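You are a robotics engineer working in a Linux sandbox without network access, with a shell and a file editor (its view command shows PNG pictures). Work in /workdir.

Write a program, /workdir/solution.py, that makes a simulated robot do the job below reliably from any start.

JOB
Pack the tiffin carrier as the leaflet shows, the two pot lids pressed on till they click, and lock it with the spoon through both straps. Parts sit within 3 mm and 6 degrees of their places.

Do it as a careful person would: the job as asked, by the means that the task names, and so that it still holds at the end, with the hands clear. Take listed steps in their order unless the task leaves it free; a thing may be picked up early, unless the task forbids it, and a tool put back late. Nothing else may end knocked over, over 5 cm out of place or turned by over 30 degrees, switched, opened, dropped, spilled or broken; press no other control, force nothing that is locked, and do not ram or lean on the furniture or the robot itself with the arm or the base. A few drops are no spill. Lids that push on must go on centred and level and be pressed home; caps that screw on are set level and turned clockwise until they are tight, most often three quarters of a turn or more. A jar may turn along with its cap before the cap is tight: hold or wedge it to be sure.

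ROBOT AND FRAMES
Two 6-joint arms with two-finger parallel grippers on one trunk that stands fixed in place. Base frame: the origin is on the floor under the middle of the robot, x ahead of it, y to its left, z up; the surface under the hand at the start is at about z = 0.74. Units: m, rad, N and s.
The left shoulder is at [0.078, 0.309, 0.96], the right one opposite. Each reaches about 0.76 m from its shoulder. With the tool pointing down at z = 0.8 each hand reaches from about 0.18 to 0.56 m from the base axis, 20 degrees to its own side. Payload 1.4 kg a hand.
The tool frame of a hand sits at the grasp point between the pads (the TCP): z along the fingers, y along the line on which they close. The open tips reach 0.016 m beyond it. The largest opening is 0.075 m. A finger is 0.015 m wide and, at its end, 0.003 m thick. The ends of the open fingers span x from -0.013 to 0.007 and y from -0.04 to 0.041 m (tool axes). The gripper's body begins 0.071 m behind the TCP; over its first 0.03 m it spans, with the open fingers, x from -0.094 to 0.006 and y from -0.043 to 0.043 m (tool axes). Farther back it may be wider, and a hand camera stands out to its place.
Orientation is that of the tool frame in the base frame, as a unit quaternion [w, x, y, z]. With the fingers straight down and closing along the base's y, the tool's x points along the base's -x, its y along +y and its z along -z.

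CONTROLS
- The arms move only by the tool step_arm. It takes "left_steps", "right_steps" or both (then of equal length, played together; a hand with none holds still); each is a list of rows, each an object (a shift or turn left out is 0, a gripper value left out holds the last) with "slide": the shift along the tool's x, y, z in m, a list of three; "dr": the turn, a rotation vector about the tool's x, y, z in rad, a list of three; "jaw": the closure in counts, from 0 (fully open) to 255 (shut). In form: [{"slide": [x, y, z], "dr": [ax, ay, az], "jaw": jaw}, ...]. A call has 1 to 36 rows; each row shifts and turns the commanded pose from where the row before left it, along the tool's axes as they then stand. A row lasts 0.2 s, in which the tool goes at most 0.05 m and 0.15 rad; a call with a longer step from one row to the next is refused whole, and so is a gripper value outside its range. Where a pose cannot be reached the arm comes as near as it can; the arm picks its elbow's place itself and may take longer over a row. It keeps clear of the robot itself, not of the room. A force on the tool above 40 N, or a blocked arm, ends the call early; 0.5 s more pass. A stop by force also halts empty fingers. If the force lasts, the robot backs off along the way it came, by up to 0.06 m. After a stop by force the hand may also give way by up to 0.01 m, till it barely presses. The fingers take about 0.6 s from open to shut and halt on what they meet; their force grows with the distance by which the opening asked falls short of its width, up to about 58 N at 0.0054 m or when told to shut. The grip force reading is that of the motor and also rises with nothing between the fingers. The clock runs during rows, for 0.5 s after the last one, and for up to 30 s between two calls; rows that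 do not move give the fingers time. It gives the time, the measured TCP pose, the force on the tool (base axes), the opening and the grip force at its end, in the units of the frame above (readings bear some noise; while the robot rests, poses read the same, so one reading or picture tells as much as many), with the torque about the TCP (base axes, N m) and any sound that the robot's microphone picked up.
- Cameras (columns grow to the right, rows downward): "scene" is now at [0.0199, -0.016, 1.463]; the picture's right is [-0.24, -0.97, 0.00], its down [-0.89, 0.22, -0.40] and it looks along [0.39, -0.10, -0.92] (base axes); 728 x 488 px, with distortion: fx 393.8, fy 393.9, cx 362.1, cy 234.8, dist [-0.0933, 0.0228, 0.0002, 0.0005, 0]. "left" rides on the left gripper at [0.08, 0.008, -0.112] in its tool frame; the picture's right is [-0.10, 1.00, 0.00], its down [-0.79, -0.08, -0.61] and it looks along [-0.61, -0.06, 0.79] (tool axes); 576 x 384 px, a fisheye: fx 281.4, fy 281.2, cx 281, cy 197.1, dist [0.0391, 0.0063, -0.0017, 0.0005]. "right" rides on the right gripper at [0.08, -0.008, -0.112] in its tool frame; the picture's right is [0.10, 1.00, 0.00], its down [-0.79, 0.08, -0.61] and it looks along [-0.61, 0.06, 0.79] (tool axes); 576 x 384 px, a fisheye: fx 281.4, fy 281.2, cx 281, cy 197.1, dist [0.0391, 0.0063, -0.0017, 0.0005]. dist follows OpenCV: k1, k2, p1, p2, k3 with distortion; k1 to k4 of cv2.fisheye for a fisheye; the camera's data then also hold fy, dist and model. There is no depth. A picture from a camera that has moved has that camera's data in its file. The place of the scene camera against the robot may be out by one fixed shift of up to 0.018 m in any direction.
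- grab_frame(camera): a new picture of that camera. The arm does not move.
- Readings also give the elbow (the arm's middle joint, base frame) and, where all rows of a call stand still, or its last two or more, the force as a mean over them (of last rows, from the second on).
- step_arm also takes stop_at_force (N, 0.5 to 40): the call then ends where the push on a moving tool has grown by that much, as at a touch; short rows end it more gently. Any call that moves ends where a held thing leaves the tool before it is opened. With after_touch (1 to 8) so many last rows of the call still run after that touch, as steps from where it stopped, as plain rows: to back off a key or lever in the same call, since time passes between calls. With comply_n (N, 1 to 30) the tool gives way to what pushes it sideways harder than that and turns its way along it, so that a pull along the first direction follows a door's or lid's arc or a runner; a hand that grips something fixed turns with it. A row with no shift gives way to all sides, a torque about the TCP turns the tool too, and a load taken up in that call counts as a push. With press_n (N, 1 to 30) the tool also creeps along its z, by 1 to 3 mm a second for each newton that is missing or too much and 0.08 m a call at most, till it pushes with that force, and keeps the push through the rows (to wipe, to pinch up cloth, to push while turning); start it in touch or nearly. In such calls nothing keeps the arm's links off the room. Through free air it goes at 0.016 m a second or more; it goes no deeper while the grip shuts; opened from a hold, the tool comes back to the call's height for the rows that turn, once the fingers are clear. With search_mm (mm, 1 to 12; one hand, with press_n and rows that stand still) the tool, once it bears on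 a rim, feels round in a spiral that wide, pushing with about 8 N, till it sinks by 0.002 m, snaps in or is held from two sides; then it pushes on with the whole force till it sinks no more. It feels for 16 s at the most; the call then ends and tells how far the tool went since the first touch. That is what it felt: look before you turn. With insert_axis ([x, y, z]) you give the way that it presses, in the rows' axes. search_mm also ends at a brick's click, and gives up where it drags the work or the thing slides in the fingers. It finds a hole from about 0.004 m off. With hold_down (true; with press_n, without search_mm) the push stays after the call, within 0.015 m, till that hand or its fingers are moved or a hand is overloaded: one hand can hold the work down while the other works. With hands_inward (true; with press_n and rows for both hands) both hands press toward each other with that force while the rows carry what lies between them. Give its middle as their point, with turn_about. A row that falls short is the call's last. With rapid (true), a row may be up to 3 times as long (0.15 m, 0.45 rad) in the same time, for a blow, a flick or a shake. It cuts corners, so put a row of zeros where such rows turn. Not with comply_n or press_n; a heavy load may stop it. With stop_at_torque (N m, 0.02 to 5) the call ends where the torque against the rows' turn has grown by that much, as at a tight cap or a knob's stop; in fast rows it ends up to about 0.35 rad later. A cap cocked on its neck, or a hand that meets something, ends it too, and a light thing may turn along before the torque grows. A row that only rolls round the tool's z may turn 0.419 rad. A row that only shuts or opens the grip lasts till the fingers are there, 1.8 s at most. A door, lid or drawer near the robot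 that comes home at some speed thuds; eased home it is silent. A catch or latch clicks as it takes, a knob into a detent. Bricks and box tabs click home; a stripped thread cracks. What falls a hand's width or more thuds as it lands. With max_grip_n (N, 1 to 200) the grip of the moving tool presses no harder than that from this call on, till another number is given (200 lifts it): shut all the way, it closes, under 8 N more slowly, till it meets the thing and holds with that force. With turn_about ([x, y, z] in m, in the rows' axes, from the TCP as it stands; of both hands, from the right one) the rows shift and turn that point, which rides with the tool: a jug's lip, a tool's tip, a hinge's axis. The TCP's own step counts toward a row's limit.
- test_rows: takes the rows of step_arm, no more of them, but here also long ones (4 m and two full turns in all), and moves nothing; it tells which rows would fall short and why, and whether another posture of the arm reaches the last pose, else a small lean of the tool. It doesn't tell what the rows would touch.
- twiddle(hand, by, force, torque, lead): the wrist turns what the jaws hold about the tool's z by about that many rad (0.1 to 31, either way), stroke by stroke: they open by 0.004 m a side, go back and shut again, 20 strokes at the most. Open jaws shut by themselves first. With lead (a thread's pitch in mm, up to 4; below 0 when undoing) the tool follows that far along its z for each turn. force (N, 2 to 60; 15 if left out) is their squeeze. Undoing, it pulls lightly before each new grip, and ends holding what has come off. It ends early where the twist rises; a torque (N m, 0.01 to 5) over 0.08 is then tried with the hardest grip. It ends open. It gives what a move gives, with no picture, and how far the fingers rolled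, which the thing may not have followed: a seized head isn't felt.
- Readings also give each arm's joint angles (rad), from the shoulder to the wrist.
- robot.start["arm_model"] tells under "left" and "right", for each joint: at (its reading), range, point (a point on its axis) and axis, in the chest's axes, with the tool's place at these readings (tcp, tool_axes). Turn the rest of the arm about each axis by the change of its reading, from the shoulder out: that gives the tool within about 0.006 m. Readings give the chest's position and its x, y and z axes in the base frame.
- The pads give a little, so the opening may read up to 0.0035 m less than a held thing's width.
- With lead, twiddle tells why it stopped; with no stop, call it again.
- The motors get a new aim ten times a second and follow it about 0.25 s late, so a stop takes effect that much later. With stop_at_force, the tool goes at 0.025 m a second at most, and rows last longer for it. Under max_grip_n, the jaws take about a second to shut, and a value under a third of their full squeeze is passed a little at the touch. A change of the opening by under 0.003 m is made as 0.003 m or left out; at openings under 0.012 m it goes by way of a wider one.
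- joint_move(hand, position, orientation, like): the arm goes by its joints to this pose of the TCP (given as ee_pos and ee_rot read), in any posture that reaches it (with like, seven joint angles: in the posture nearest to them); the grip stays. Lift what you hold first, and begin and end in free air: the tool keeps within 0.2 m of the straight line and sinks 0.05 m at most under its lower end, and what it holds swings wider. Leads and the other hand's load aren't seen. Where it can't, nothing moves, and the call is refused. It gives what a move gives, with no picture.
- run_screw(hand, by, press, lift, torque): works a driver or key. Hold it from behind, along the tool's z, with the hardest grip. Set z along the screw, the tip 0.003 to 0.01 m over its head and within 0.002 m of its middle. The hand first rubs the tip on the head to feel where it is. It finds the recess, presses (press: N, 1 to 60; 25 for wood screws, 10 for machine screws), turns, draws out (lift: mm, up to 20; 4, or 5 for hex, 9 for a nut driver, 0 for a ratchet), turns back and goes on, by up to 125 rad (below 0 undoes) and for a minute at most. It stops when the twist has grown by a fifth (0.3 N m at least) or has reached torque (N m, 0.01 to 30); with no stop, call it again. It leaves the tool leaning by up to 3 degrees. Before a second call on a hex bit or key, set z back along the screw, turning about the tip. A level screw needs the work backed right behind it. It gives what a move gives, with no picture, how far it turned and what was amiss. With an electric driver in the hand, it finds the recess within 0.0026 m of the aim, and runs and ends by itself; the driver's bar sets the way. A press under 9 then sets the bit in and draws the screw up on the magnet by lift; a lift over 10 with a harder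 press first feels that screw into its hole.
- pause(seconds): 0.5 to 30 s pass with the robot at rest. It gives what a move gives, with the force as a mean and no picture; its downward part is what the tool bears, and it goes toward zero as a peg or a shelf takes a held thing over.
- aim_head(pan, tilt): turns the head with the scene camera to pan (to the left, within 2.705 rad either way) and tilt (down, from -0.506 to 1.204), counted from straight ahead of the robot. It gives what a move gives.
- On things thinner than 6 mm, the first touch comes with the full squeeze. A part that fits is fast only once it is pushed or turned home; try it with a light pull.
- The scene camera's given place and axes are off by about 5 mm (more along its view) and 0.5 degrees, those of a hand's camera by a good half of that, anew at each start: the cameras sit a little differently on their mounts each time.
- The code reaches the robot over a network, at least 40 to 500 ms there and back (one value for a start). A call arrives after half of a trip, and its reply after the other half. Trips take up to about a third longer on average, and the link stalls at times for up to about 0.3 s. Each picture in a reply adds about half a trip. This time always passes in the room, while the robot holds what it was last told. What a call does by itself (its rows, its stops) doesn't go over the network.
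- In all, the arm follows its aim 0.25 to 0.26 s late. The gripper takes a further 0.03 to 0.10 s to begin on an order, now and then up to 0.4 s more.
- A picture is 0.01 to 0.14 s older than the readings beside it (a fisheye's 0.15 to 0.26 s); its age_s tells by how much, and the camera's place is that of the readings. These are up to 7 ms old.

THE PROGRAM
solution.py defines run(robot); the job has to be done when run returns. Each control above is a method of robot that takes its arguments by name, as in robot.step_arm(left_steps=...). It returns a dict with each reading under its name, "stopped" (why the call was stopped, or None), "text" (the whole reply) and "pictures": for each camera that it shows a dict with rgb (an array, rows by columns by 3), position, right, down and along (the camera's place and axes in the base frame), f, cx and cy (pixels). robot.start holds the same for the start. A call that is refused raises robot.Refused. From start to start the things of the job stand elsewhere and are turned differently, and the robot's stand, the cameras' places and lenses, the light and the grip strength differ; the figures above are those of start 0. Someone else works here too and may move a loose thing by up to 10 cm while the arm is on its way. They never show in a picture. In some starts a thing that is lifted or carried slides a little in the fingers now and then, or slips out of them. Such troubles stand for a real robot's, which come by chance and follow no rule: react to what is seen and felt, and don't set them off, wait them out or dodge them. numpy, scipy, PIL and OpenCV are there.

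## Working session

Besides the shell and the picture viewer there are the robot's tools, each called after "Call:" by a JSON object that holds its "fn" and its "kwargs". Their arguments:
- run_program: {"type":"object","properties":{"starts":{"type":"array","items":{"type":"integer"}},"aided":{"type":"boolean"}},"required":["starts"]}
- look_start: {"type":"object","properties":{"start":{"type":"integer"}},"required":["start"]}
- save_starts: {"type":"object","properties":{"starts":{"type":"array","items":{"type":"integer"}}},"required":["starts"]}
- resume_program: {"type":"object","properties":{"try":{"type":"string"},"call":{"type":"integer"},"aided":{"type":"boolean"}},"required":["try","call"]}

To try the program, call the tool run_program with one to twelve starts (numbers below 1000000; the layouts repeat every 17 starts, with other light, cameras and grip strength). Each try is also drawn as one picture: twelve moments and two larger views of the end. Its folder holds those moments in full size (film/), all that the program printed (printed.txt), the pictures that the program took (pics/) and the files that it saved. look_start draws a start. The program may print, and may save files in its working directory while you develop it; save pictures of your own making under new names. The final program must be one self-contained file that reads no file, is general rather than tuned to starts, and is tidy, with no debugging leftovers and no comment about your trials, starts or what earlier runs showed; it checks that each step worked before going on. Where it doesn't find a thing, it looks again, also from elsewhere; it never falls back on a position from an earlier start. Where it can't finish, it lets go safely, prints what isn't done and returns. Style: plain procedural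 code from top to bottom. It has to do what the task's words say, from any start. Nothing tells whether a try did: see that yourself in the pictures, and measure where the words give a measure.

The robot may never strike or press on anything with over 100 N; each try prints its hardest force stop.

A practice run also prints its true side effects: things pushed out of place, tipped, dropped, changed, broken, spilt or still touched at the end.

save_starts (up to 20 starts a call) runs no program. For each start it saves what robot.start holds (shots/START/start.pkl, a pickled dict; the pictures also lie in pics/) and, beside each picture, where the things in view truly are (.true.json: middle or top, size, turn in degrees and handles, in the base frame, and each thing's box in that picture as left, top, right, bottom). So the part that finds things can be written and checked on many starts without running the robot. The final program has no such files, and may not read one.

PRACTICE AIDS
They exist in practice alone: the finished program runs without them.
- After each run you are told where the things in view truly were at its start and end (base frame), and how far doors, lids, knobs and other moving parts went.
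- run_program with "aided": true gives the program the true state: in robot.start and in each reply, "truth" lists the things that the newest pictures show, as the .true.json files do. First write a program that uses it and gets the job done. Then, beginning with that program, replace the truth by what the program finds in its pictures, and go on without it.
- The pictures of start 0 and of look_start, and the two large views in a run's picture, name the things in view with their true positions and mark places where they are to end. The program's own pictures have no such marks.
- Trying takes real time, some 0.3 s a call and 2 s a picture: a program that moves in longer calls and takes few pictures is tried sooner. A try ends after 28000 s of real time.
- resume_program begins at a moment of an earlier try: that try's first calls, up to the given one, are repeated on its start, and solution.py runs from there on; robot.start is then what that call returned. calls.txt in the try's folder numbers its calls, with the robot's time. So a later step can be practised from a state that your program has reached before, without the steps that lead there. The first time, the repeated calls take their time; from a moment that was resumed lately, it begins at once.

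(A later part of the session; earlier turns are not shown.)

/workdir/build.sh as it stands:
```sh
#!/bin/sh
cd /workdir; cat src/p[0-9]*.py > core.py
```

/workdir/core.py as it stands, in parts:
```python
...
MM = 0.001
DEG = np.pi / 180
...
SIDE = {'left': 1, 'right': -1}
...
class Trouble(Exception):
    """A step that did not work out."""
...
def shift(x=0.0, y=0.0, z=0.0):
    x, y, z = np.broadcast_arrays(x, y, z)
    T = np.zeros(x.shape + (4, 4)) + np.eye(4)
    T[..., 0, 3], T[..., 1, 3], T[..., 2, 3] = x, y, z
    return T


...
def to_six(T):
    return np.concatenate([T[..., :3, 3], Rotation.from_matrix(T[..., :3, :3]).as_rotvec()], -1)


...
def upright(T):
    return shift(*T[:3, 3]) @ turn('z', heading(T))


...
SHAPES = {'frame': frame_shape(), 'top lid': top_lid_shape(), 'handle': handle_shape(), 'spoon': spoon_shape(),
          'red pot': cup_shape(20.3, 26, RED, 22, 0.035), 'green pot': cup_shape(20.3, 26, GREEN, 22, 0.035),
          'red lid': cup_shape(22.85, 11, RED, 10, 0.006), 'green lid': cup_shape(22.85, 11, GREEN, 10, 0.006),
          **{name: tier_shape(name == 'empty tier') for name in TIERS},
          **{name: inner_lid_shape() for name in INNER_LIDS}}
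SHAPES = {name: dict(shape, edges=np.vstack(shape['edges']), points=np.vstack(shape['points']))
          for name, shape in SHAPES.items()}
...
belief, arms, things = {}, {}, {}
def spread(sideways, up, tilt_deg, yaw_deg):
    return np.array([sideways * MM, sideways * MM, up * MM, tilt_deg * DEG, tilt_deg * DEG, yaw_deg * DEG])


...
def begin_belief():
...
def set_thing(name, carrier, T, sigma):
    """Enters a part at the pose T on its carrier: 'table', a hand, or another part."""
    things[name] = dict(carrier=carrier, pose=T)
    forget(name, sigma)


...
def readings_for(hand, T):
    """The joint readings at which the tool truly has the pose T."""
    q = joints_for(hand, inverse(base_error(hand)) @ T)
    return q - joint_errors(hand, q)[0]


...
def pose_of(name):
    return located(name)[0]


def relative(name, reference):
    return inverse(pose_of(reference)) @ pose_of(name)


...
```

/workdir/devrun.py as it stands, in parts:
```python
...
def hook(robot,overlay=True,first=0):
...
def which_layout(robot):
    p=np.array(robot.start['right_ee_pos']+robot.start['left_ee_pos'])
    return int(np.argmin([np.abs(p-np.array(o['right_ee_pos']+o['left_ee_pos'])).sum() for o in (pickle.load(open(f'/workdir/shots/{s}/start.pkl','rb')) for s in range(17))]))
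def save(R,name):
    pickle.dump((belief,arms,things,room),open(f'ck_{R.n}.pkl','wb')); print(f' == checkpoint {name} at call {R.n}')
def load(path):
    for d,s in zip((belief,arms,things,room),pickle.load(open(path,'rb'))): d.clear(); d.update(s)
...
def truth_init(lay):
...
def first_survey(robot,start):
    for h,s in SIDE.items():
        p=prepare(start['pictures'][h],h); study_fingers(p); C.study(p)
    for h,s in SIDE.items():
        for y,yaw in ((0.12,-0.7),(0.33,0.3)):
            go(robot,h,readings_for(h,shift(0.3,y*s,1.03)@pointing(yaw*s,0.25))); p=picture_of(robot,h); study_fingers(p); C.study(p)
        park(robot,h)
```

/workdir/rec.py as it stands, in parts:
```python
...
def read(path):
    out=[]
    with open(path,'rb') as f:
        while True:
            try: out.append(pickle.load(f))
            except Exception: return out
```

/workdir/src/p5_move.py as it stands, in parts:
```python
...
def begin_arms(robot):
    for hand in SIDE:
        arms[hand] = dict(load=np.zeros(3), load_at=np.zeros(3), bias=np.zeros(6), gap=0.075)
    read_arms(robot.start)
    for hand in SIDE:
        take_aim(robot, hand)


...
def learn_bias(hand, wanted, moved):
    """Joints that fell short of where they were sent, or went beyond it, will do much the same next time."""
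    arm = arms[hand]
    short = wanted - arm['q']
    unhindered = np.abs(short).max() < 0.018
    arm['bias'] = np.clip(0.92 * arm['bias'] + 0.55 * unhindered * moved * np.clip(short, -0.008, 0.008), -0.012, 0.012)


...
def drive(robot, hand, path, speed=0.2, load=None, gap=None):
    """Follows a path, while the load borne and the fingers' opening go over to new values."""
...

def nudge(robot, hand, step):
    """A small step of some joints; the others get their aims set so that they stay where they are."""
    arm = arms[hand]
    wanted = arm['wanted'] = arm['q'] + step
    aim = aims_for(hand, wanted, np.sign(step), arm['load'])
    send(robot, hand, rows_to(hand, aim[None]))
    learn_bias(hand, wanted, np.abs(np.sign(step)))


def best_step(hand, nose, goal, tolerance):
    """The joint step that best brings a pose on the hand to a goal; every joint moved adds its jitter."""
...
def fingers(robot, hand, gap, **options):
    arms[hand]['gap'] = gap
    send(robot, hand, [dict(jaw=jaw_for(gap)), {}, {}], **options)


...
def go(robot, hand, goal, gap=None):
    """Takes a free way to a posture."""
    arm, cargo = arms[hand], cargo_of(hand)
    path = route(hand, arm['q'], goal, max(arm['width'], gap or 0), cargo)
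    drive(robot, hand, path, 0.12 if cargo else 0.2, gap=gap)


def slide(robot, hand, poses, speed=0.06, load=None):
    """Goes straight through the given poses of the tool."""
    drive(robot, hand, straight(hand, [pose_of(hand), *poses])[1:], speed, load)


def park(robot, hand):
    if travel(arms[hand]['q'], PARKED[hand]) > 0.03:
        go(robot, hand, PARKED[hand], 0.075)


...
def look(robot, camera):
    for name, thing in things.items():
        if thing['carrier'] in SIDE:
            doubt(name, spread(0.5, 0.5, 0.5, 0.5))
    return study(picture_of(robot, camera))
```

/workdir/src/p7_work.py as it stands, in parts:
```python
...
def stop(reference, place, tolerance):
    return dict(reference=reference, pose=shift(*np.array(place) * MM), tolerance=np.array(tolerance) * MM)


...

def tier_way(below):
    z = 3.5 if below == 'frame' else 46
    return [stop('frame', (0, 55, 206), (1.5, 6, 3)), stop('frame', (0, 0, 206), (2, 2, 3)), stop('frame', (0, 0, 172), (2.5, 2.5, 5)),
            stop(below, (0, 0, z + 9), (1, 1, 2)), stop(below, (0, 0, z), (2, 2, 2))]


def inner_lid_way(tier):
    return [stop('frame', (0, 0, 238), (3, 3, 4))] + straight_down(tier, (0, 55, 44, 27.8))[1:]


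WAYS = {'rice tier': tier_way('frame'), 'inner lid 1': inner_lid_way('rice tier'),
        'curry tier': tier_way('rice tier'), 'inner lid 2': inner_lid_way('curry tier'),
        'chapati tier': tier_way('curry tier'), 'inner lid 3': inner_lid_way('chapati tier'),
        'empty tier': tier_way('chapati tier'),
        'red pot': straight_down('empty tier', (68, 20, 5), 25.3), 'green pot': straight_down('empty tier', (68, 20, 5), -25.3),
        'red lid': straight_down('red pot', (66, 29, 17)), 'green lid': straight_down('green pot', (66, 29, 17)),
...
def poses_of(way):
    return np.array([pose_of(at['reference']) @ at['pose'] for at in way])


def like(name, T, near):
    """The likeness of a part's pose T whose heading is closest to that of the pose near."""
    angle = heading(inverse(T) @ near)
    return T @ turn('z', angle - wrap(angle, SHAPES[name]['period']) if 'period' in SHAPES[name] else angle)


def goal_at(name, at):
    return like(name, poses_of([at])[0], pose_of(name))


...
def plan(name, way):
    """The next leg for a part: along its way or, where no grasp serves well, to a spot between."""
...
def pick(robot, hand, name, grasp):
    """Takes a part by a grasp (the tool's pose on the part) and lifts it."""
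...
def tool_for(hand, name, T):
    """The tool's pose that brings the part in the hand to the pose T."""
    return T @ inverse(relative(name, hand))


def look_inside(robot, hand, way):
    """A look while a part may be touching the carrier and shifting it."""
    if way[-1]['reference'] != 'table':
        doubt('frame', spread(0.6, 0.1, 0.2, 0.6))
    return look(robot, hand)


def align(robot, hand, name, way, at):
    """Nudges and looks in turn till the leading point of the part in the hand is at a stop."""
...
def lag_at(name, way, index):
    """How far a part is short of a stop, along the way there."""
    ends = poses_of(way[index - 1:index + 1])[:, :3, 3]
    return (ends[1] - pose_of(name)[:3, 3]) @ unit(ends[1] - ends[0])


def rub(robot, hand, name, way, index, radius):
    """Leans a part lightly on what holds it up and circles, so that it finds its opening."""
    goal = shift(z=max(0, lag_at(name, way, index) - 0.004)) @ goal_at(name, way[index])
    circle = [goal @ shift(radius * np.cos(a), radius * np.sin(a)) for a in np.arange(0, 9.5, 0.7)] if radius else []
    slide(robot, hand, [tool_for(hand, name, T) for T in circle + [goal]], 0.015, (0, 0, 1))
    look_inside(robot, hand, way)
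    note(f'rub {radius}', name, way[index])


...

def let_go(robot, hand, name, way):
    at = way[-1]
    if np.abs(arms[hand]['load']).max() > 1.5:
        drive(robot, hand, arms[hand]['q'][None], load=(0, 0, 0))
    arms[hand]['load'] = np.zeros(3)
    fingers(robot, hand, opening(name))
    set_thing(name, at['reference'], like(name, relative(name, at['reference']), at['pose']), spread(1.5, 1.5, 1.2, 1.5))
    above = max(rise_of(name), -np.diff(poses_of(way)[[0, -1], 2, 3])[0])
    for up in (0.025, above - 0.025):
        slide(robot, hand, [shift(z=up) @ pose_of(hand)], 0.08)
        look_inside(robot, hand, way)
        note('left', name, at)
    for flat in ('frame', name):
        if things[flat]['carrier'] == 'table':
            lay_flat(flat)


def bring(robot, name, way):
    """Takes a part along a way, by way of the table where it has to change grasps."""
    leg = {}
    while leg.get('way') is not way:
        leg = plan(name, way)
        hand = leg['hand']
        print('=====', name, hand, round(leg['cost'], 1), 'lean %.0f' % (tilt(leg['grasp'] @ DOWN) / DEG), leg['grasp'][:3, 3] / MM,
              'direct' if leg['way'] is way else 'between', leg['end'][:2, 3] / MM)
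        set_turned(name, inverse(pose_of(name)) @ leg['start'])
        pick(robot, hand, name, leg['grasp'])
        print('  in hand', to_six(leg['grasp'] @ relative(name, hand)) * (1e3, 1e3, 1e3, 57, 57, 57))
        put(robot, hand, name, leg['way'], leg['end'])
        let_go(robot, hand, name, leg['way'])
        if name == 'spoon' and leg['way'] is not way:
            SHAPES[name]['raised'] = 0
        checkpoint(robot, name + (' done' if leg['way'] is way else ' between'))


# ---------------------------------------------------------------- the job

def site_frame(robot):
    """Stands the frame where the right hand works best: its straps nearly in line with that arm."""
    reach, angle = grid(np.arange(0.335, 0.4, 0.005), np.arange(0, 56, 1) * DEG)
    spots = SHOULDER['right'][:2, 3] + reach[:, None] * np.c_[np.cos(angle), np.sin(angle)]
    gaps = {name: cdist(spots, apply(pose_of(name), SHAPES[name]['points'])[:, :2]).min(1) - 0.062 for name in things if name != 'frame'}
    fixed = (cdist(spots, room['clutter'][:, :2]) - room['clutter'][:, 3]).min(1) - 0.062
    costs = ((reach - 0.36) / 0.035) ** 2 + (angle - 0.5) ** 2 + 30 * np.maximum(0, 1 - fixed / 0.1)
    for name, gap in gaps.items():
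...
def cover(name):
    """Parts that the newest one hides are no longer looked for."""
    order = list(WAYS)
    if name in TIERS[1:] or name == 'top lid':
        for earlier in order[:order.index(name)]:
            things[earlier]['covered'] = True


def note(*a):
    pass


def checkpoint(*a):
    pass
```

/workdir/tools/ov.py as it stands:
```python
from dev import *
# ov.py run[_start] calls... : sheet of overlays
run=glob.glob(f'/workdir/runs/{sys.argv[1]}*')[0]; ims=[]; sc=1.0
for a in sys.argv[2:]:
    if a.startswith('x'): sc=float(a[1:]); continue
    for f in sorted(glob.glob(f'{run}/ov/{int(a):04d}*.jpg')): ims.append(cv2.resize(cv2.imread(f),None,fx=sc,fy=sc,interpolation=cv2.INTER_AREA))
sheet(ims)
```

View /workdir/view/a.png

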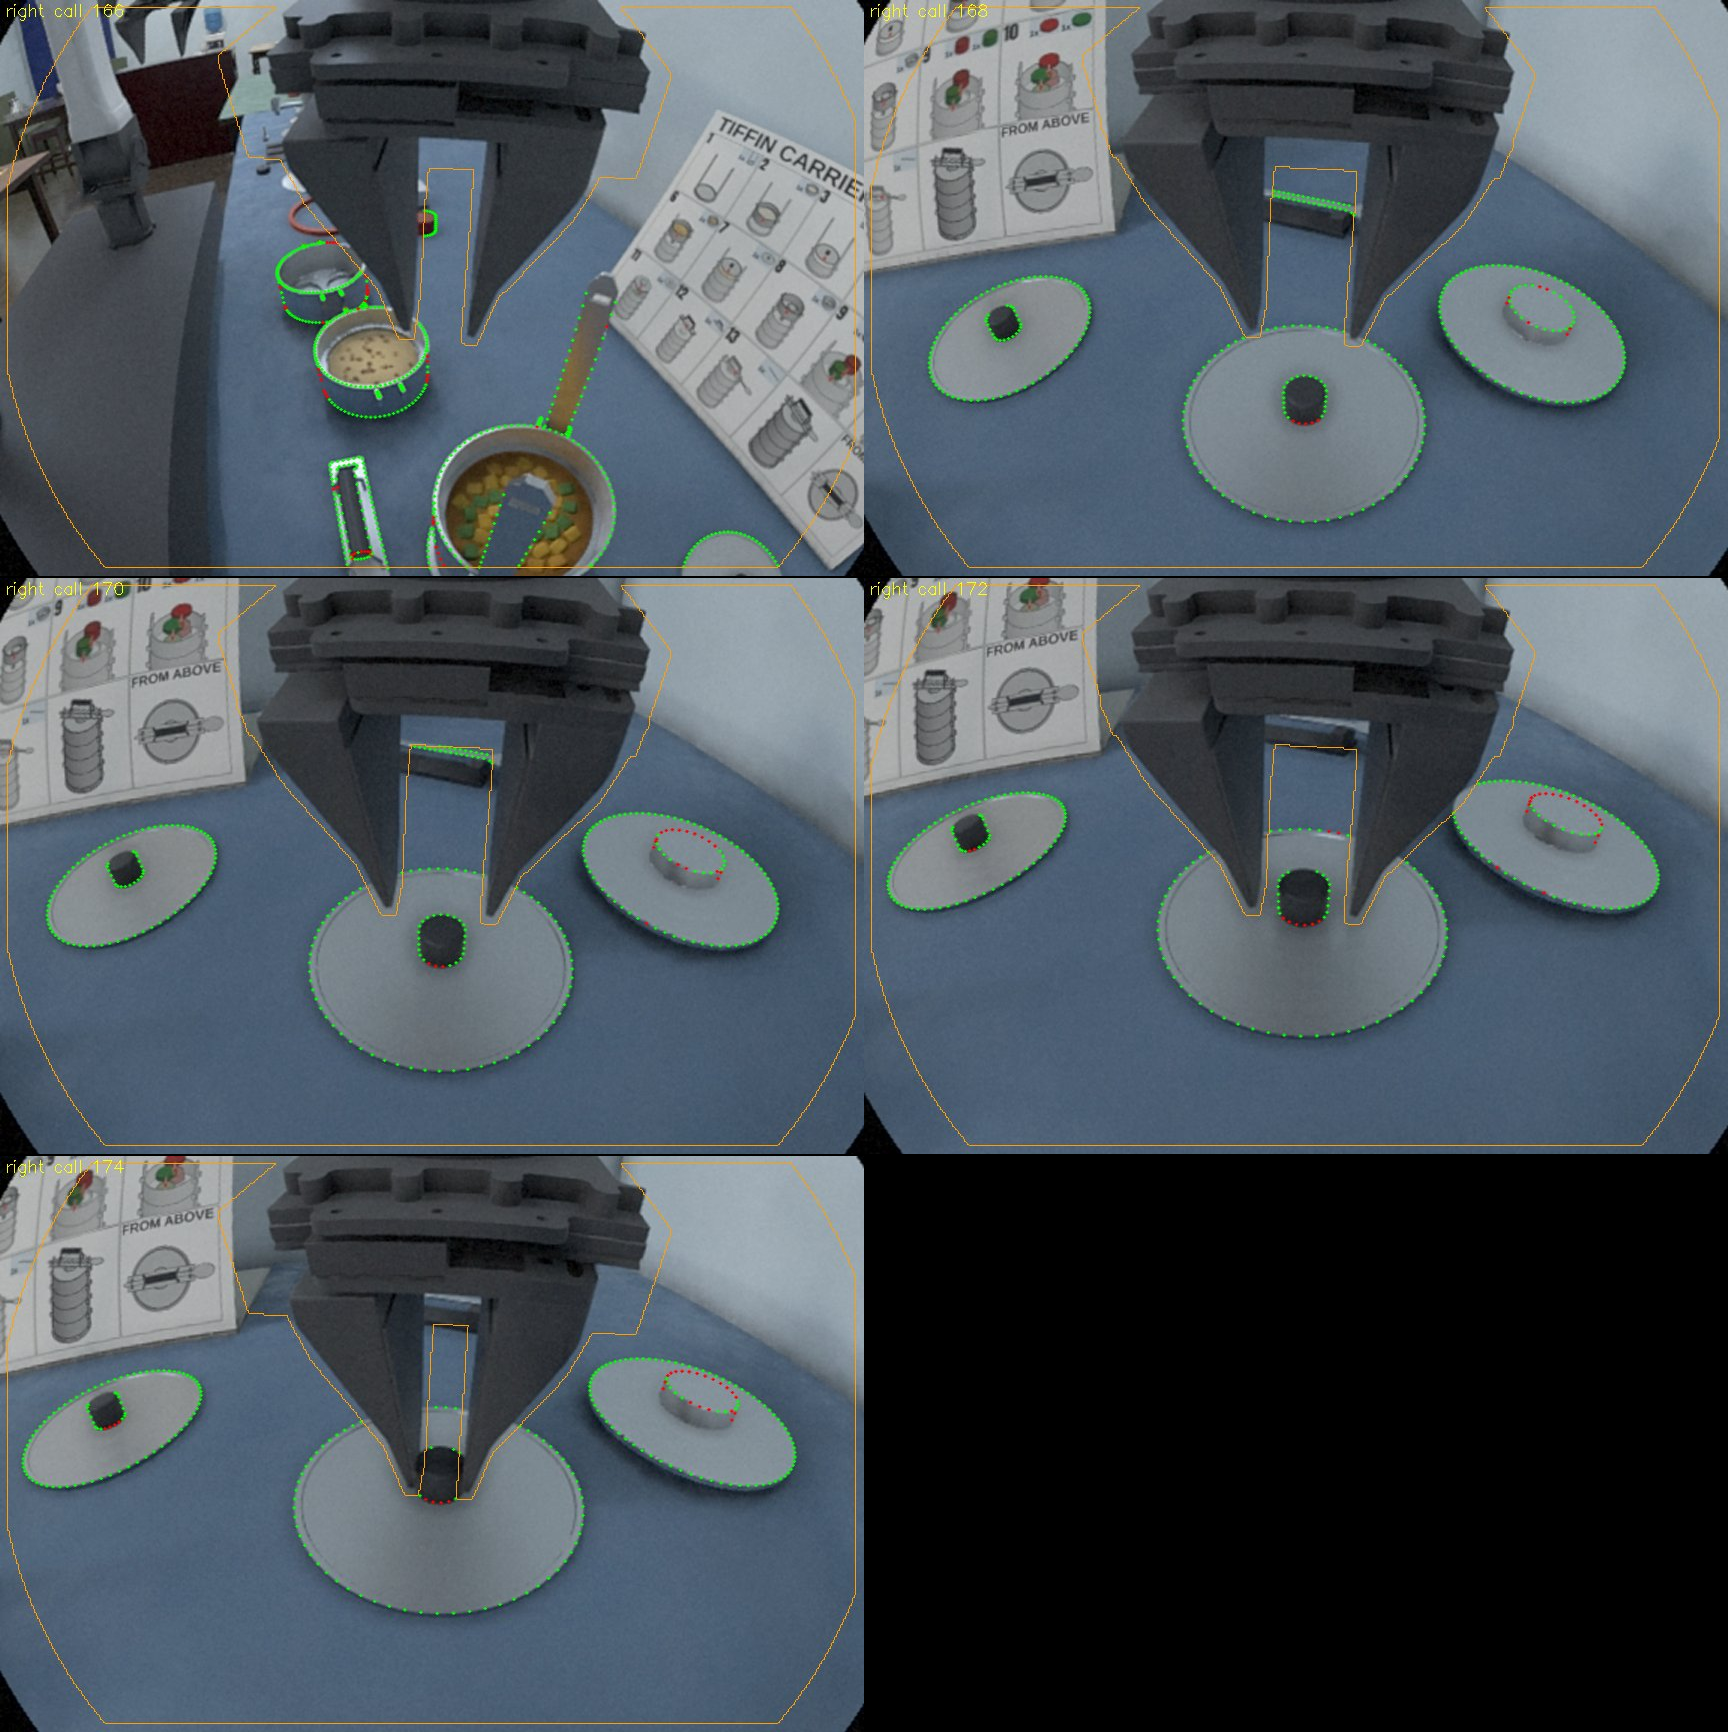

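```bash
cd /workdir; grep -n "curry tier right" runs/012_start12/printed.txt; awk '/===== curry tier right/{f=1} f' runs/012_start12/printed.txt | cut -c1-150 | sed -n '12,60p'; cd tools; python ov.py 012_start12 179 183 187 189 x1.0
```

```text
177:===== curry tier right 0.1 lean 16 [13.9 53.5 50.7] direct [ 383.1 -149.6]
   m[140] t=252 r rows 9 miss [-1 4 -12 4 -0 -1] bias [1 -6 2 -1 1 1] w 3.2 F [-0.7 0.0 -3.8]
   p[141] right ricr:1.00/2 frae:0.82/1 inn1:0.85/0 curr:0.81/1
  in hand [-0.6  0.9  0.7 -0.3 -0.8 -2.7]
   m[142] t=260 r rows 31 miss [-5 -3 3 -6 -4 4] bias [1 -6 4 -3 1 1] w 3.2 F [3.5 0.4 -0.4]
   p[143] right curr:0.68/1 ricr:0.93/1 frae:1.00/2 inn1:0.86/0
  arrive[143] curry tier @frame 0,206: [0.0 3.1 0.4 -0.1 0.3 -0.1] +-[0.4 0.4 0.3 0.2 0.1]
  aligned[143] curry tier @frame 0,206: [0.0 3.1 0.4 -0.1 0.3 -0.1] +-[0.4 0.4 0.3 0.2 0.1]
   m[144] t=264 r rows 13 miss [2 1 -2 -4 2 -3] bias [2 -5 3 -0 2 -0] w 3.2 F [2.6 0.4 -1.6]
   p[145] right curr:0.66/2 ricr:0.97/0 frae:0.92/2 inn1:0.87/0 gret!:0.50/0
  arrive[145] curry tier @frame 0,206: [-1.5 -0.8 0.5 0.4 0.6 0.6] +-[0.6 0.5 0.3 0.2 0.2]
  aligned[145] curry tier @frame 0,206: [-1.5 -0.8 0.5 0.4 0.6 0.6] +-[0.6 0.5 0.3 0.2 0.2]
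   m[146] t=267 r rows 10 miss [-3 -29 -31 -18 -28 2] bias [2 -5 3 -0 2 -0] w 3.3 F [0.6 -0.3 8.8]
   p[147] right curr!:0.21/13 ricr:0.76/1 frae!:0.40/1 inn1:0.68/1 inn3:1.00/10 char:0.99/17
  down[147] curry tier @frame 0,172: [-12.6 -0.2 22.1 -0.1 5.0 0.3] +-[0.9 0.8 0.6 0.6 0.6]
   m[148] t=271 r rows 18 miss [-0 -14 -8 -9 -13 -3] bias [2 -4 3 -0 2 -0] w 3.2 F [-3.6 -1.9 2.4]
   p[149] right curr:0.60/21 ricr:0.97/1 frae:0.90/3 inn1:0.93/0
  rub 0[149] curry tier @frame 0,172: [-5.0 -2.6 27.9 -1.6 3.0 0.3] +-[0.6 0.5 0.3 0.3 0.2]
   m[150] t=276 r rows 22 miss [-2 -10 -12 14 -11 -7] bias [2 -4 2 -0 2 -0] w 3.2 F [2.0 -1.3 5.0]
   p[151] right curr:0.62/2 ricr:0.92/5 frae:0.93/3 inn1:0.84/1 gret!:0.39/0 redt!:0.62/0
  rub 0.0015[151] curry tier @frame 0,172: [-0.7 -1.3 30.2 -0.8 0.5 0.5] +-[0.6 0.5 0.3 0.3 0.2]
   m[152] t=282 r rows 27 miss [1 -4 -11 8 -6 -2] bias [2 -4 2 -0 2 -0] w 3.2 F [1.8 0.0 3.9]
   p[153] right curr:0.72/1 ricr:0.89/0 frae:0.88/0 inn1:0.85/0 gret!:0.19/0
  rub 0.0025[153] curry tier @frame 0,172: [-1.0 -1.8 30.2 -0.7 0.6 0.1] +-[0.6 0.5 0.3 0.2 0.2]
  BLOCKED[153] curry tier @frame 0,172: [-1.0 -1.8 30.2 -0.7 0.6 0.1] +-[0.6 0.5 0.3 0.2 0.2]
   m[154] t=284 r rows 6 miss [0 4 -0 0 -6 -1] bias [2 -3 2 -0 1 -0] w 3.2 F [-2.6 -0.9 -4.7]
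   p[155] right curr:0.85/27 ricr:0.94/0 frae:0.88/1 inn1:0.81/0 gret!:0.20/0
  arrive[155] curry tier @frame 0,206: [-0.8 0.8 -2.9 1.1 0.3 -0.7] +-[0.5 0.5 0.4 0.2 0.2]
   m[156] t=286 r rows 3 miss [2 0 3 -3 -5 -2] bias [1 -3 2 -0 1 -0] w 3.2 F [-3.2 -0.8 -4.8]
   p[157] right curr:0.85/2 ricr:0.92/1 frae:0.88/0 inn1:0.77/0 gret!:0.54/0
   m[158] t=287 r rows 3 miss [2 -1 -1 6 3 0] bias [0 -3 0 2 4 1] w 3.2 F [0.9 0.1 -2.1]
   p[159] right curr:0.85/1 ricr:0.90/0 frae:0.89/0 inn1:0.78/0 gret!:0.52/0
  aligned[159] curry tier @frame 0,206: [1.9 -0.4 0.1 0.6 -0.1 -0.1] +-[0.5 0.5 0.4 0.2 0.2]
   m[160] t=290 r rows 10 miss [-3 -1 2 -8 -1 -2] bias [-1 -3 0 -2 2 1] w 3.2 F [-0.6 0.0 -0.3]
   p[161] right curr:0.83/1 ricr:0.88/0 inn1:0.79/0 frae:0.95/0 gret!:0.20/0
  arrive[161] curry tier @frame 0,172: [-0.8 1.6 0.5 0.2 0.4 -0.0] +-[0.4 0.4 0.4 0.2 0.2]
  aligned[161] curry tier @frame 0,172: [-0.8 1.6 0.5 0.2 0.4 -0.0] +-[0.4 0.4 0.4 0.2 0.2]
   m[162] t=295 r rows 19 miss [3 2 -0 -6 -3 1] bias [-1 -2 0 -2 2 1] w 3.2 F [0.3 -0.1 -0.6]
   p[163] right ricr:0.70/3 frae:0.87/6 curr:0.75/1
  arrive[163] curry tier @rice  0,55: [-1.0 -0.3 -1.0 0.1 0.1 0.2] +-[0.2 0.2 0.3 0.2 0.1]
   m[164] t=296 r rows 3 miss [-1 1 -0 3 1 2] bias [-1 -2 0 -1 2 1] w 3.2 F [0.4 0.3 -3.3]
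   p[165] right curr:0.84/1 ricr:0.74/2 frae:0.83/2
   m[166] t=298 r rows 3 miss [-0 4 -1 0 -3 -2] bias [-1 -3 0 -3 1 -1] w 3.2 F [0.0 0.1 -3.4]
   p[167] right curr:0.79/0 ricr:0.64/1 frae:0.87/2
   m[168] t=299 r rows 3 miss [-0 -1 -0 0 -0 2] bias [-1 -5 0 -3 3 -1] w 3.2 F [1.2 1.0 -4.0]
   p[169] right curr:0.79/0 ricr:0.66/1 frae:0.88/4
  aligned[169] curry tier @rice  0,55: [-0.3 -0.2 0.4 0.2 -0.3 -0.1] +-[0.2 0.2 0.3 0.2 0.1]
 == checkpoint curry_tier_hover at call 169
   m[170] t=301 r rows 8 miss [-0 -1 -12 5 -2 2] bias [-0 -4 0 -3 3 -1] w 3.2 F [-1.1 0.1 1.6]
   p[171] right ricr:0.74/0 frae:0.89/3 curr:0.71/1
```

View /workdir/view/a.png

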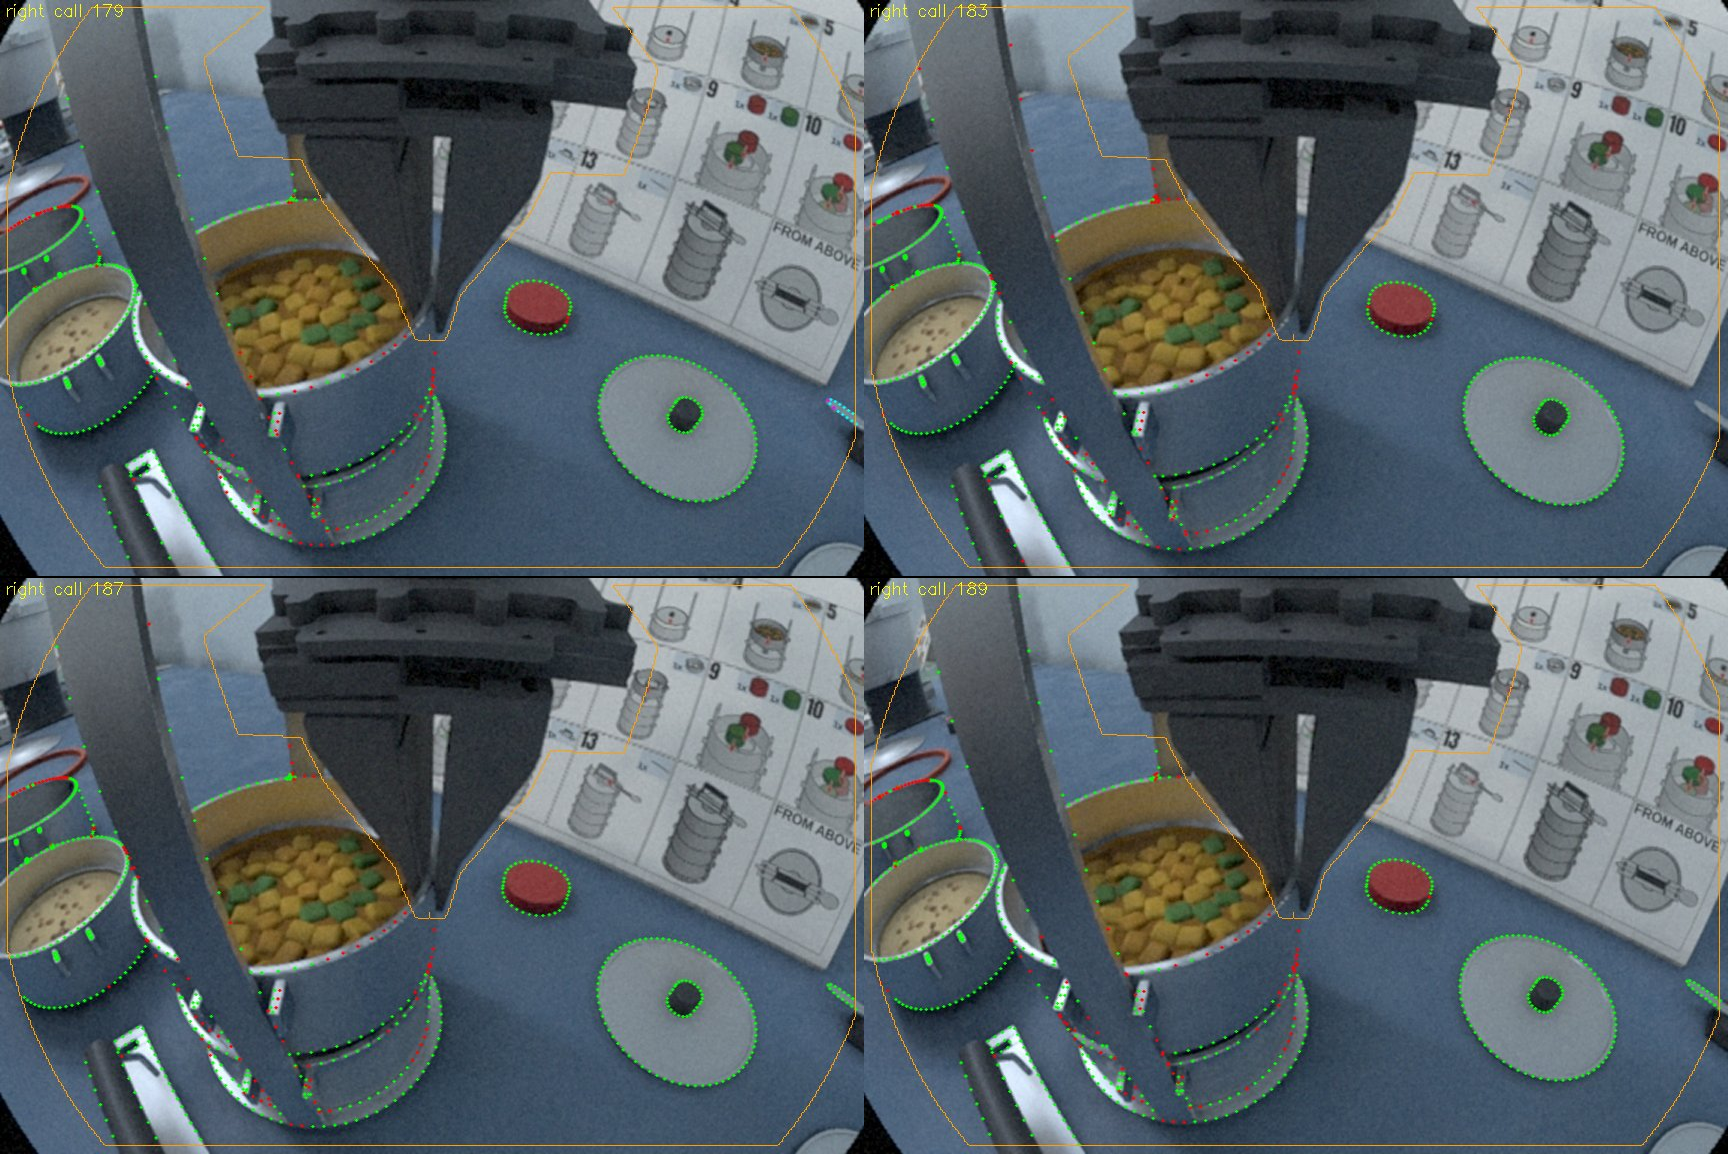

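```bash
cd /workdir/tools; python ov.py 012_start12 145 147 151 159 x1.0
```

```text
(no output)
```

View /workdir/view/a.png

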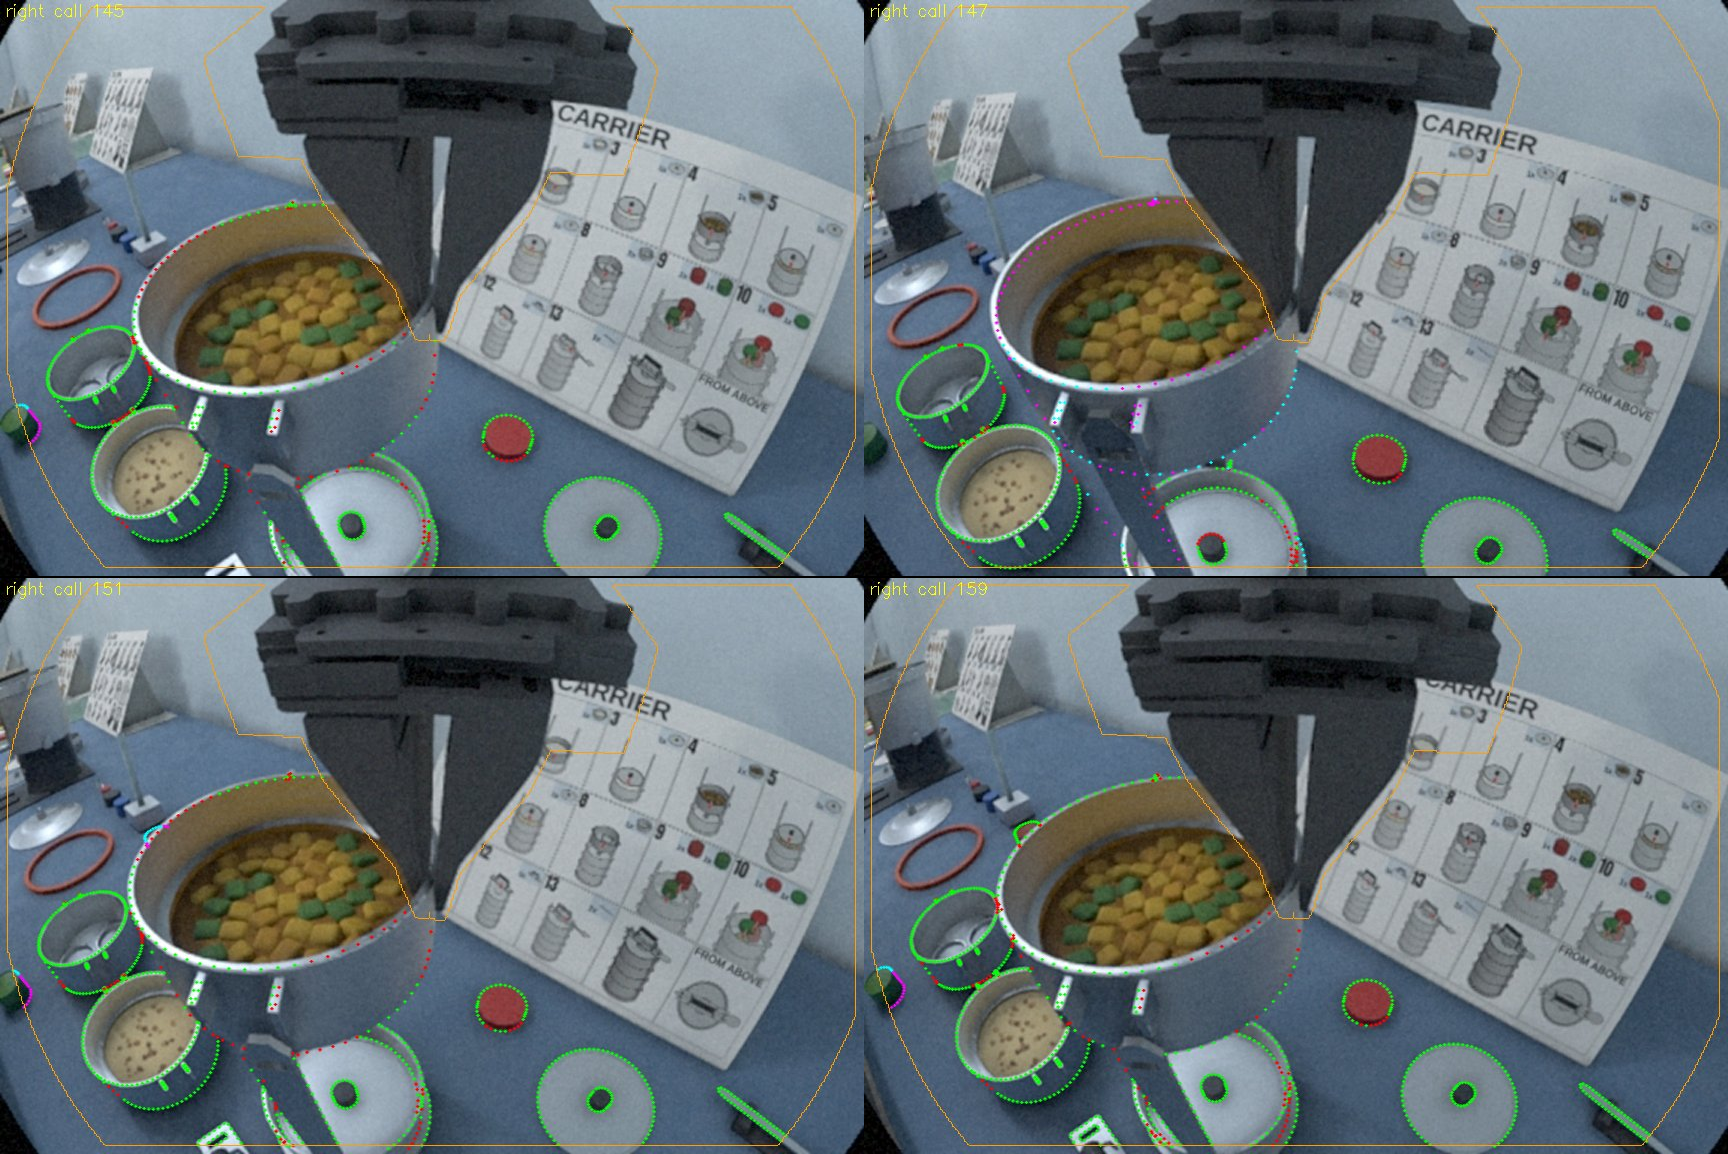

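```bash
cd /workdir; cat rec.py; cat > tools/s5.py <<'EOF'
from dev import *
import sys
rows=[]
for run in sys.argv[1:]:
    L=read(glob.glob(f'/workdir/runs/{run}*')[0]+'/log.pkl')
    print(len(L),type(L[1]),[type(x) for x in L[1]] if not isinstance(L[1],dict) else L[1].keys())
EOF
cd tools; python s5.py 012_start12; cat s3.py | head -40
```

```text
import pickle,time
class Rec:
    """dev only: logs every call and reply"""
    def __init__(s,robot,path='log.pkl'):
        s.r=robot; s.start=robot.start; s.Refused=robot.Refused; s.f=open(path,'wb'); s.n=0
        pickle.dump(('start',{},robot.start),s.f); s.f.flush()
    def __getattr__(s,name):
        fn=getattr(s.r,name)
        def call(**k):
            t=time.time(); out=fn(**k); s.n+=1
            o={a:b for a,b in out.items()}; o['real']=time.time()-t
            pickle.dump((name,k,o),s.f); s.f.flush()
            return out
        return call
def read(path):
    out=[]
    with open(path,'rb') as f:
        while True:
            try: out.append(pickle.load(f))
            except Exception: return out
190 <class 'tuple'> [<class 'str'>, <class 'dict'>, <class 'dict'>]
from dev import *
import re
def samples(run):
    L=read(f'/workdir/runs/{run}/log.pkl'); aim={}; out=[]; prev={}
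    sl={}
    for l in open(f'/workdir/runs/{run}/printed.txt'):
        m=re.match(r'\s+\[(\d+)\] t=.*slack \[(.*?)\] w (\S+)',l)
        if m: sl[int(m[1])]=np.array(m[2].split(),float)
    for i,(n,k,o) in enumerate(L):
        if n=='joint_move':
            T=shift(*k['position']); T[:3,:3]=Rotation.from_quat(np.roll(k['orientation'],-1)).as_matrix(); aim[k['hand']]=T; prev[k['hand']]=np.delete(o[k['hand']+'_joint angles'],2)
        if n=='step_arm':
            for h in SIDE:
                if h+'_steps' not in k or h not in aim: continue
                A=[aim[h]]
                for r in k[h+'_steps']:
                    aim[h]=aim[h]@to_pose(list(r.get('slide',[0,0,0]))+list(r.get('dr',[0,0,0])))
                    if r.get('slide'): A.append(aim[h])
                A=joints_for(h,np.array(A)); q=np.delete(o[h+'_joint angles'],2); dq=(q-prev[h])*1e3; prev[h]=q
                if o['stopped'] or len(A)<2 or o[h+'_force'][2]>3.5: continue
                d=np.diff(A,axis=0); mono=(np.abs(np.sign(d).sum(0))==len(d))|(np.abs(d[-3:].sum(0))>0.04)
                s=sl.get(i,(A[-1]-q)*1e3); fr=links(h,q); tau=own_weight(fr,joint_twists(h,fr))
                for j in range(6):
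                    if mono[j] and abs(dq[j])>2.5 and (len(d)>3 or np.sign(dq[j])==np.sign(d[-1,j])): out.append((j,np.sign(d[-1,j]),s[j],tau[j],abs(d[-1,j])*1e3,q[j],h=='left'))
    return out
if __name__=='__main__':
  for run in sys.argv[1:]:
    D=np.array(samples(run)); print(run)
    for j in range(6):
        d=D[D[:,0]==j]; X=np.c_[d[:,1],d[:,1]*np.abs(d[:,3]),d[:,1]*np.minimum(d[:,4],30)/30,np.ones(len(d)),d[:,3]]
        c=np.linalg.solve(X.T@X+0.01*np.eye(5),X.T@d[:,2]); print(j,len(d),'d0,d/tau,d/speed,b0,b/tau',c,'res',(d[:,2]-X@c).std().round(2),'tau',d[:,3].mean().round(1),d[:,3].std().round(1),'mean d',(d[:,1]*d[:,2]).mean().round(1))
```

```bash
cd /workdir; python - <<'EOF'
s=open('src/p7_work.py').read()
a=s.index("def tier_way"); b=s.index("def inner_lid_way")
s=s[:a]+'''def tier_way(below):
    z = 3.5 if below == 'frame' else 46
    return [stop('frame', (0, 58, 200), (3, 6, 4)), stop('frame', (0, 24, 198.5), (1.5, 3, 1.5)),
            stop('frame', (0, 0, 198.5), (2.5, 2, 3)), stop('frame', (0, 0, 180), (3, 3, 5)),
            stop(below, (0, 0, z + 8.5), (0.7, 0.7, 2)), stop(below, (0, 0, z), (2, 2, 2))]


'''+s[b:]
a=s.index("def rub("); b=s.index("def let_go")
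s=s[:a]+'''def lower(robot, hand, name, way):
    """The last step of a way, made by the joints that disturb its line least; tells whether the part got there."""
    for beyond in (0.002, 0.003):
        goal = shift(z=-beyond) @ goal_at(name, way[-1])
        tolerance = np.r_[spread(0.5, 2.5, 1.5, 0)[:5], 2 * DEG if 'period' in SHAPES[name] else 0.3]
        nudge(robot, hand, best_step(hand, relative(name, hand), goal, tolerance), free=False)
        look_inside(robot, hand, way)
        note('down', name, way[-1])
        if lag_at(name, way, len(way) - 1) < 0.0018:
            return True
    return False


def follow(robot, hand, name, way):
    """Leads a part from stop to stop up to the last but one; where it is held up, it goes back and tries again."""
    index, setbacks = 0, 0
    while True:
        note('arrive', name, way[index])
        align(robot, hand, name, way, way[index])
        note('aligned', name, way[index])
        if index == len(way) - 2:
            return
        index += 1
        slide(robot, hand, [tool_for(hand, name, goal_at(name, way[index]))])
        look_inside(robot, hand, way)
        if lag_at(name, way, index) > 0.007:
            note('BLOCKED', name, way[index])
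            setbacks, index = setbacks + 1, index - 1
            slide(robot, hand, [tool_for(hand, name, goal_at(name, way[index]))])
            look_inside(robot, hand, way)
            if setbacks > 2:
                raise Trouble(f'the {name} is held up on its way')


TAPS = [(0, 0), (1.3, 0), (0, -1.3), (-1.3, 0), (0, 1.3), (1.8, -1.8), (1.8, 1.8), (-1.8, 1.8), (-1.8, -1.8), (0, 0)]


def put(robot, hand, name, way, end):
    """Takes the part in the hand along its way; end is the likeness in which it is to arrive."""
    go(robot, hand, readings_for(hand, tool_for(hand, name, like(name, poses_of(way)[0], end))))
    look_inside(robot, hand, way)
    follow(robot, hand, name, way)
    checkpoint(robot, name + ' hover')
    if 'pot' in way[-1]['reference']:
        return press(robot, hand, name, way)
    for aside in np.array(TAPS) * MM:
        tap = [dict(at, pose=at['pose'] @ shift(*aside)) for at in way[-2:]]
        align(robot, hand, name, tap, tap[0])
        note('aligned', name, way[-2])
        if lower(robot, hand, name, tap):
            return
        slide(robot, hand, [shift(z=0.006) @ pose_of(hand)])
        look_inside(robot, hand, way)
    raise Trouble(f'the {name} does not go in')


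def press(robot, hand, name, way):
    at = way[-1]
    arms[hand]['clicked'] = False
    lower(robot, hand, name, way)
    for force in (6, 12, 18, 24, 30):
        if arms[hand]['clicked']:
            break
        drive(robot, hand, arms[hand]['q'][None], 0.02, (0, 0, force))
        look_inside(robot, hand, way)
        note(f'press {force}', name, at)


'''+s[b:]
s=s.replace("""    leg = {}
    while leg.get('way') is not way:
        leg = plan(name, way)""","""    leg = {}
    while leg.get('way') is not way:
        leg = plan(name, way)""")
s=s.replace("""        pick(robot, hand, name, leg['grasp'])
        print('  in hand', to_six(leg['grasp'] @ relative(name, hand)) * (1e3, 1e3, 1e3, 57, 57, 57))
        put(robot, hand, name, leg['way'], leg['end'])
""","""        try:
            pick(robot, hand, name, leg['grasp'])
            print('  in hand', to_six(leg['grasp'] @ relative(name, hand)) * (1e3, 1e3, 1e3, 57, 57, 57))
            put(robot, hand, name, leg['way'], leg['end'])
        except Trouble as trouble:
            print('TROUBLE', trouble)
            if 'left the tool' not in str(trouble):
                raise
            T = upright(relative(name, 'table'))
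            T[2, 3] = 0
            set_thing(name, 'table', T, spread(8, 0.2, 0.1, 8))
            arms[hand]['load'] = np.zeros(3)
            fingers(robot, hand, 0.075)
            slide(robot, hand, [shift(z=0.03) @ pose_of(hand)])
            look(robot, hand)
            leg = {}
            continue
""")
open('src/p7_work.py','w').write(s)
s=open('src/p5_move.py').read()
s=s.replace("def nudge(robot, hand, step):","def nudge(robot, hand, step, free=True):").replace("learn_bias(hand, wanted, np.abs(np.sign(step)))","learn_bias(hand, wanted, free * np.abs(np.sign(step)))")
open('src/p5_move.py','w').write(s)
EOF
./build.sh; cat > solution.py <<'EOF'
import sys
sys.path.insert(0,'/workdir')
from devrun import *
def run(robot):
    resume=json.load(open('/workdir/resume.json')) if robot.start['t']>0.5 else None
    if resume:
        key=[k for k in resume if abs(read(f'/workdir/runs/{k}/log.pkl')[0][2]['left_ee_pos'][0]-0)>=0][0]
    lay=None
    if resume:
        run_,call=resume['run'],resume['call']; load(f'/workdir/runs/{run_}/ck_{call}.pkl'); robot=hook(robot,first=call)
    else:
        lay=which_layout(robot); print('layout',lay); start=robot.start; robot=hook(robot)
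        begin_belief(); begin_arms(robot); truth_init(lay); first_survey(robot,start)
        save(robot,'survey')
    try:
        if not resume: site_frame(robot)
        for name,way in WAYS.items():
            if things[name]['carrier']==way[-1]['reference']: continue
            bring(robot,name,way); cover(name)
        for h in SIDE: park(robot,h)
        C.look(robot,'scene')
    except Exception: traceback.print_exc(file=sys.stdout)
EOF
python - <<'EOF'
s=open('/workdir/solution.py').read()
a=s.index("    if resume:\n        key"); b=s.index("    lay=None")
open('/workdir/solution.py','w').write(s[:a]+s[b:])
EOF
OMP_NUM_THREADS=1 python tools/fake.py 15 > /tmp/fake.txt 2>&1; grep -E "=====|Trace|Error|Trouble" /tmp/fake.txt | cut -c1-150; tail -3 /tmp/fake.txt | cut -c1-200
```

```text
===== frame right 0.4 lean 16 [ 60.5  -2.5 193.7] direct [ 374.9 -125.5]
===== rice tier right 0.8 lean 24 [-15.1  53.2  50.2] direct [ 371.5 -127.4]
===== inner lid 1 right 0.6 lean 8 [ 1.3  0.  20.9] direct [ 373.6 -126.1]
===== curry tier left 0.2 lean 16 [-24.7  49.4  50.7] between [450.  10.]
===== curry tier right 0.2 lean 16 [24.7 49.4 50.7] direct [ 373.6 -126. ]
Traceback (most recent call last):
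core.Trouble: no free way for the right hand
  File "/workdir/core.py", line 958, in route
    raise Trouble(f'no free way for the {hand} hand')
core.Trouble: no free way for the right hand
```

```bash
cd /workdir; tail -32 /tmp/fake.txt | cut -c1-170
```

```text
   m[405] t=0 r rows 3 miss [-3 11 -0 -4 -2 -6] bias [1 -7 -0 4 4 -1] w 19.4 F [0.4 0.1 -0.1]
   m[406] t=0 r rows 3 miss [3 -11 -10 14 -1 8] bias [3 -11 -0 6 5 3] w 19.4 F [0.4 0.1 -0.1]
   m[407] t=0 r rows 3 miss [2 -10 14 -7 12 -7] bias [2 -10 4 1 5 -2] w 19.4 F [0.4 0.1 -0.1]
   p[408] right curr!:0.00/0 char!:0.00/0 empr!:0.00/0 gret!:0.00/0
   m[409] t=0 r rows 7 miss [-2 9 10 -3 -6 7] bias [2 -9 -0 5 0 2] w 19.4 F [0.4 0.1 -0.1]
   p[410] right frae!:0.00/0 curr!:0.00/0 char!:0.00/0 empr!:0.00/0 gret!:0.00/0
   m[411] t=0 r rows 3 miss [3 -11 -13 14 2 -5] bias [3 -11 -3 6 2 -0] w 19.4 F [0.4 0.1 -0.1]
   m[412] t=0 r rows 3 miss [2 -10 12 -7 8 8] bias [2 -10 2 1 2 3] w 19.4 F [0.4 0.1 -0.1]
   m[413] t=0 r rows 3 miss [2 -9 7 -4 -2 -7] bias [2 -9 -3 5 -2 -2] w 19.4 F [0.4 0.1 -0.1]
   p[414] right curr!:0.00/0 char!:0.00/0 empr!:0.00/0 gret!:0.00/0
   m[415] t=0 r rows 3 miss [2 -9 7 -4 -2 -7] bias [2 -9 -7 6 -2 2] w 0.0 F [0.4 0.1 -0.1]
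   p[416] right char!:0.00/0 empr!:0.00/0 curr!:0.00/0 gret!:0.00/0
   m[417] t=0 r rows 6 miss [2 -46 -26 17 -16 7] bias [2 -9 -7 6 -2 2] w 0.0 F [0.4 0.1 -0.1]
   m[418] t=0 r rows 11 miss [2 -6 -27 14 -17 7] bias [2 -8 -6 6 -2 2] w 0.0 F [0.4 0.1 -0.1]
   p[419] right char!:0.00/0 empr!:0.00/0 curr!:0.00/0 redt!:0.00/0
  in hand [ 1.  -0.2 -2.2 -0.9 -0.  -0.4]
TROUBLE no free way for the right hand
Traceback (most recent call last):
  File "/workdir/solution.py", line 17, in run
    bring(robot,name,way); cover(name)
    ~~~~~^^^^^^^^^^^^^^^^
  File "/workdir/core.py", line 1485, in bring
    put(robot, hand, name, leg['way'], leg['end'])
    ~~~^^^^^^^^^^^^^^^^^^^^^^^^^^^^^^^^^^^^^^^^^^^
  File "/workdir/core.py", line 1427, in put
    go(robot, hand, readings_for(hand, tool_for(hand, name, like(name, poses_of(way)[0], end))))
    ~~^^^^^^^^^^^^^^^^^^^^^^^^^^^^^^^^^^^^^^^^^^^^^^^^^^^^^^^^^^^^^^^^^^^^^^^^^^^^^^^^^^^^^^^^^^
  File "/workdir/core.py", line 1211, in go
    path = route(hand, arm['q'], goal, max(arm['width'], gap or 0), cargo)
  File "/workdir/core.py", line 958, in route
    raise Trouble(f'no free way for the {hand} hand')
core.Trouble: no free way for the right hand
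```

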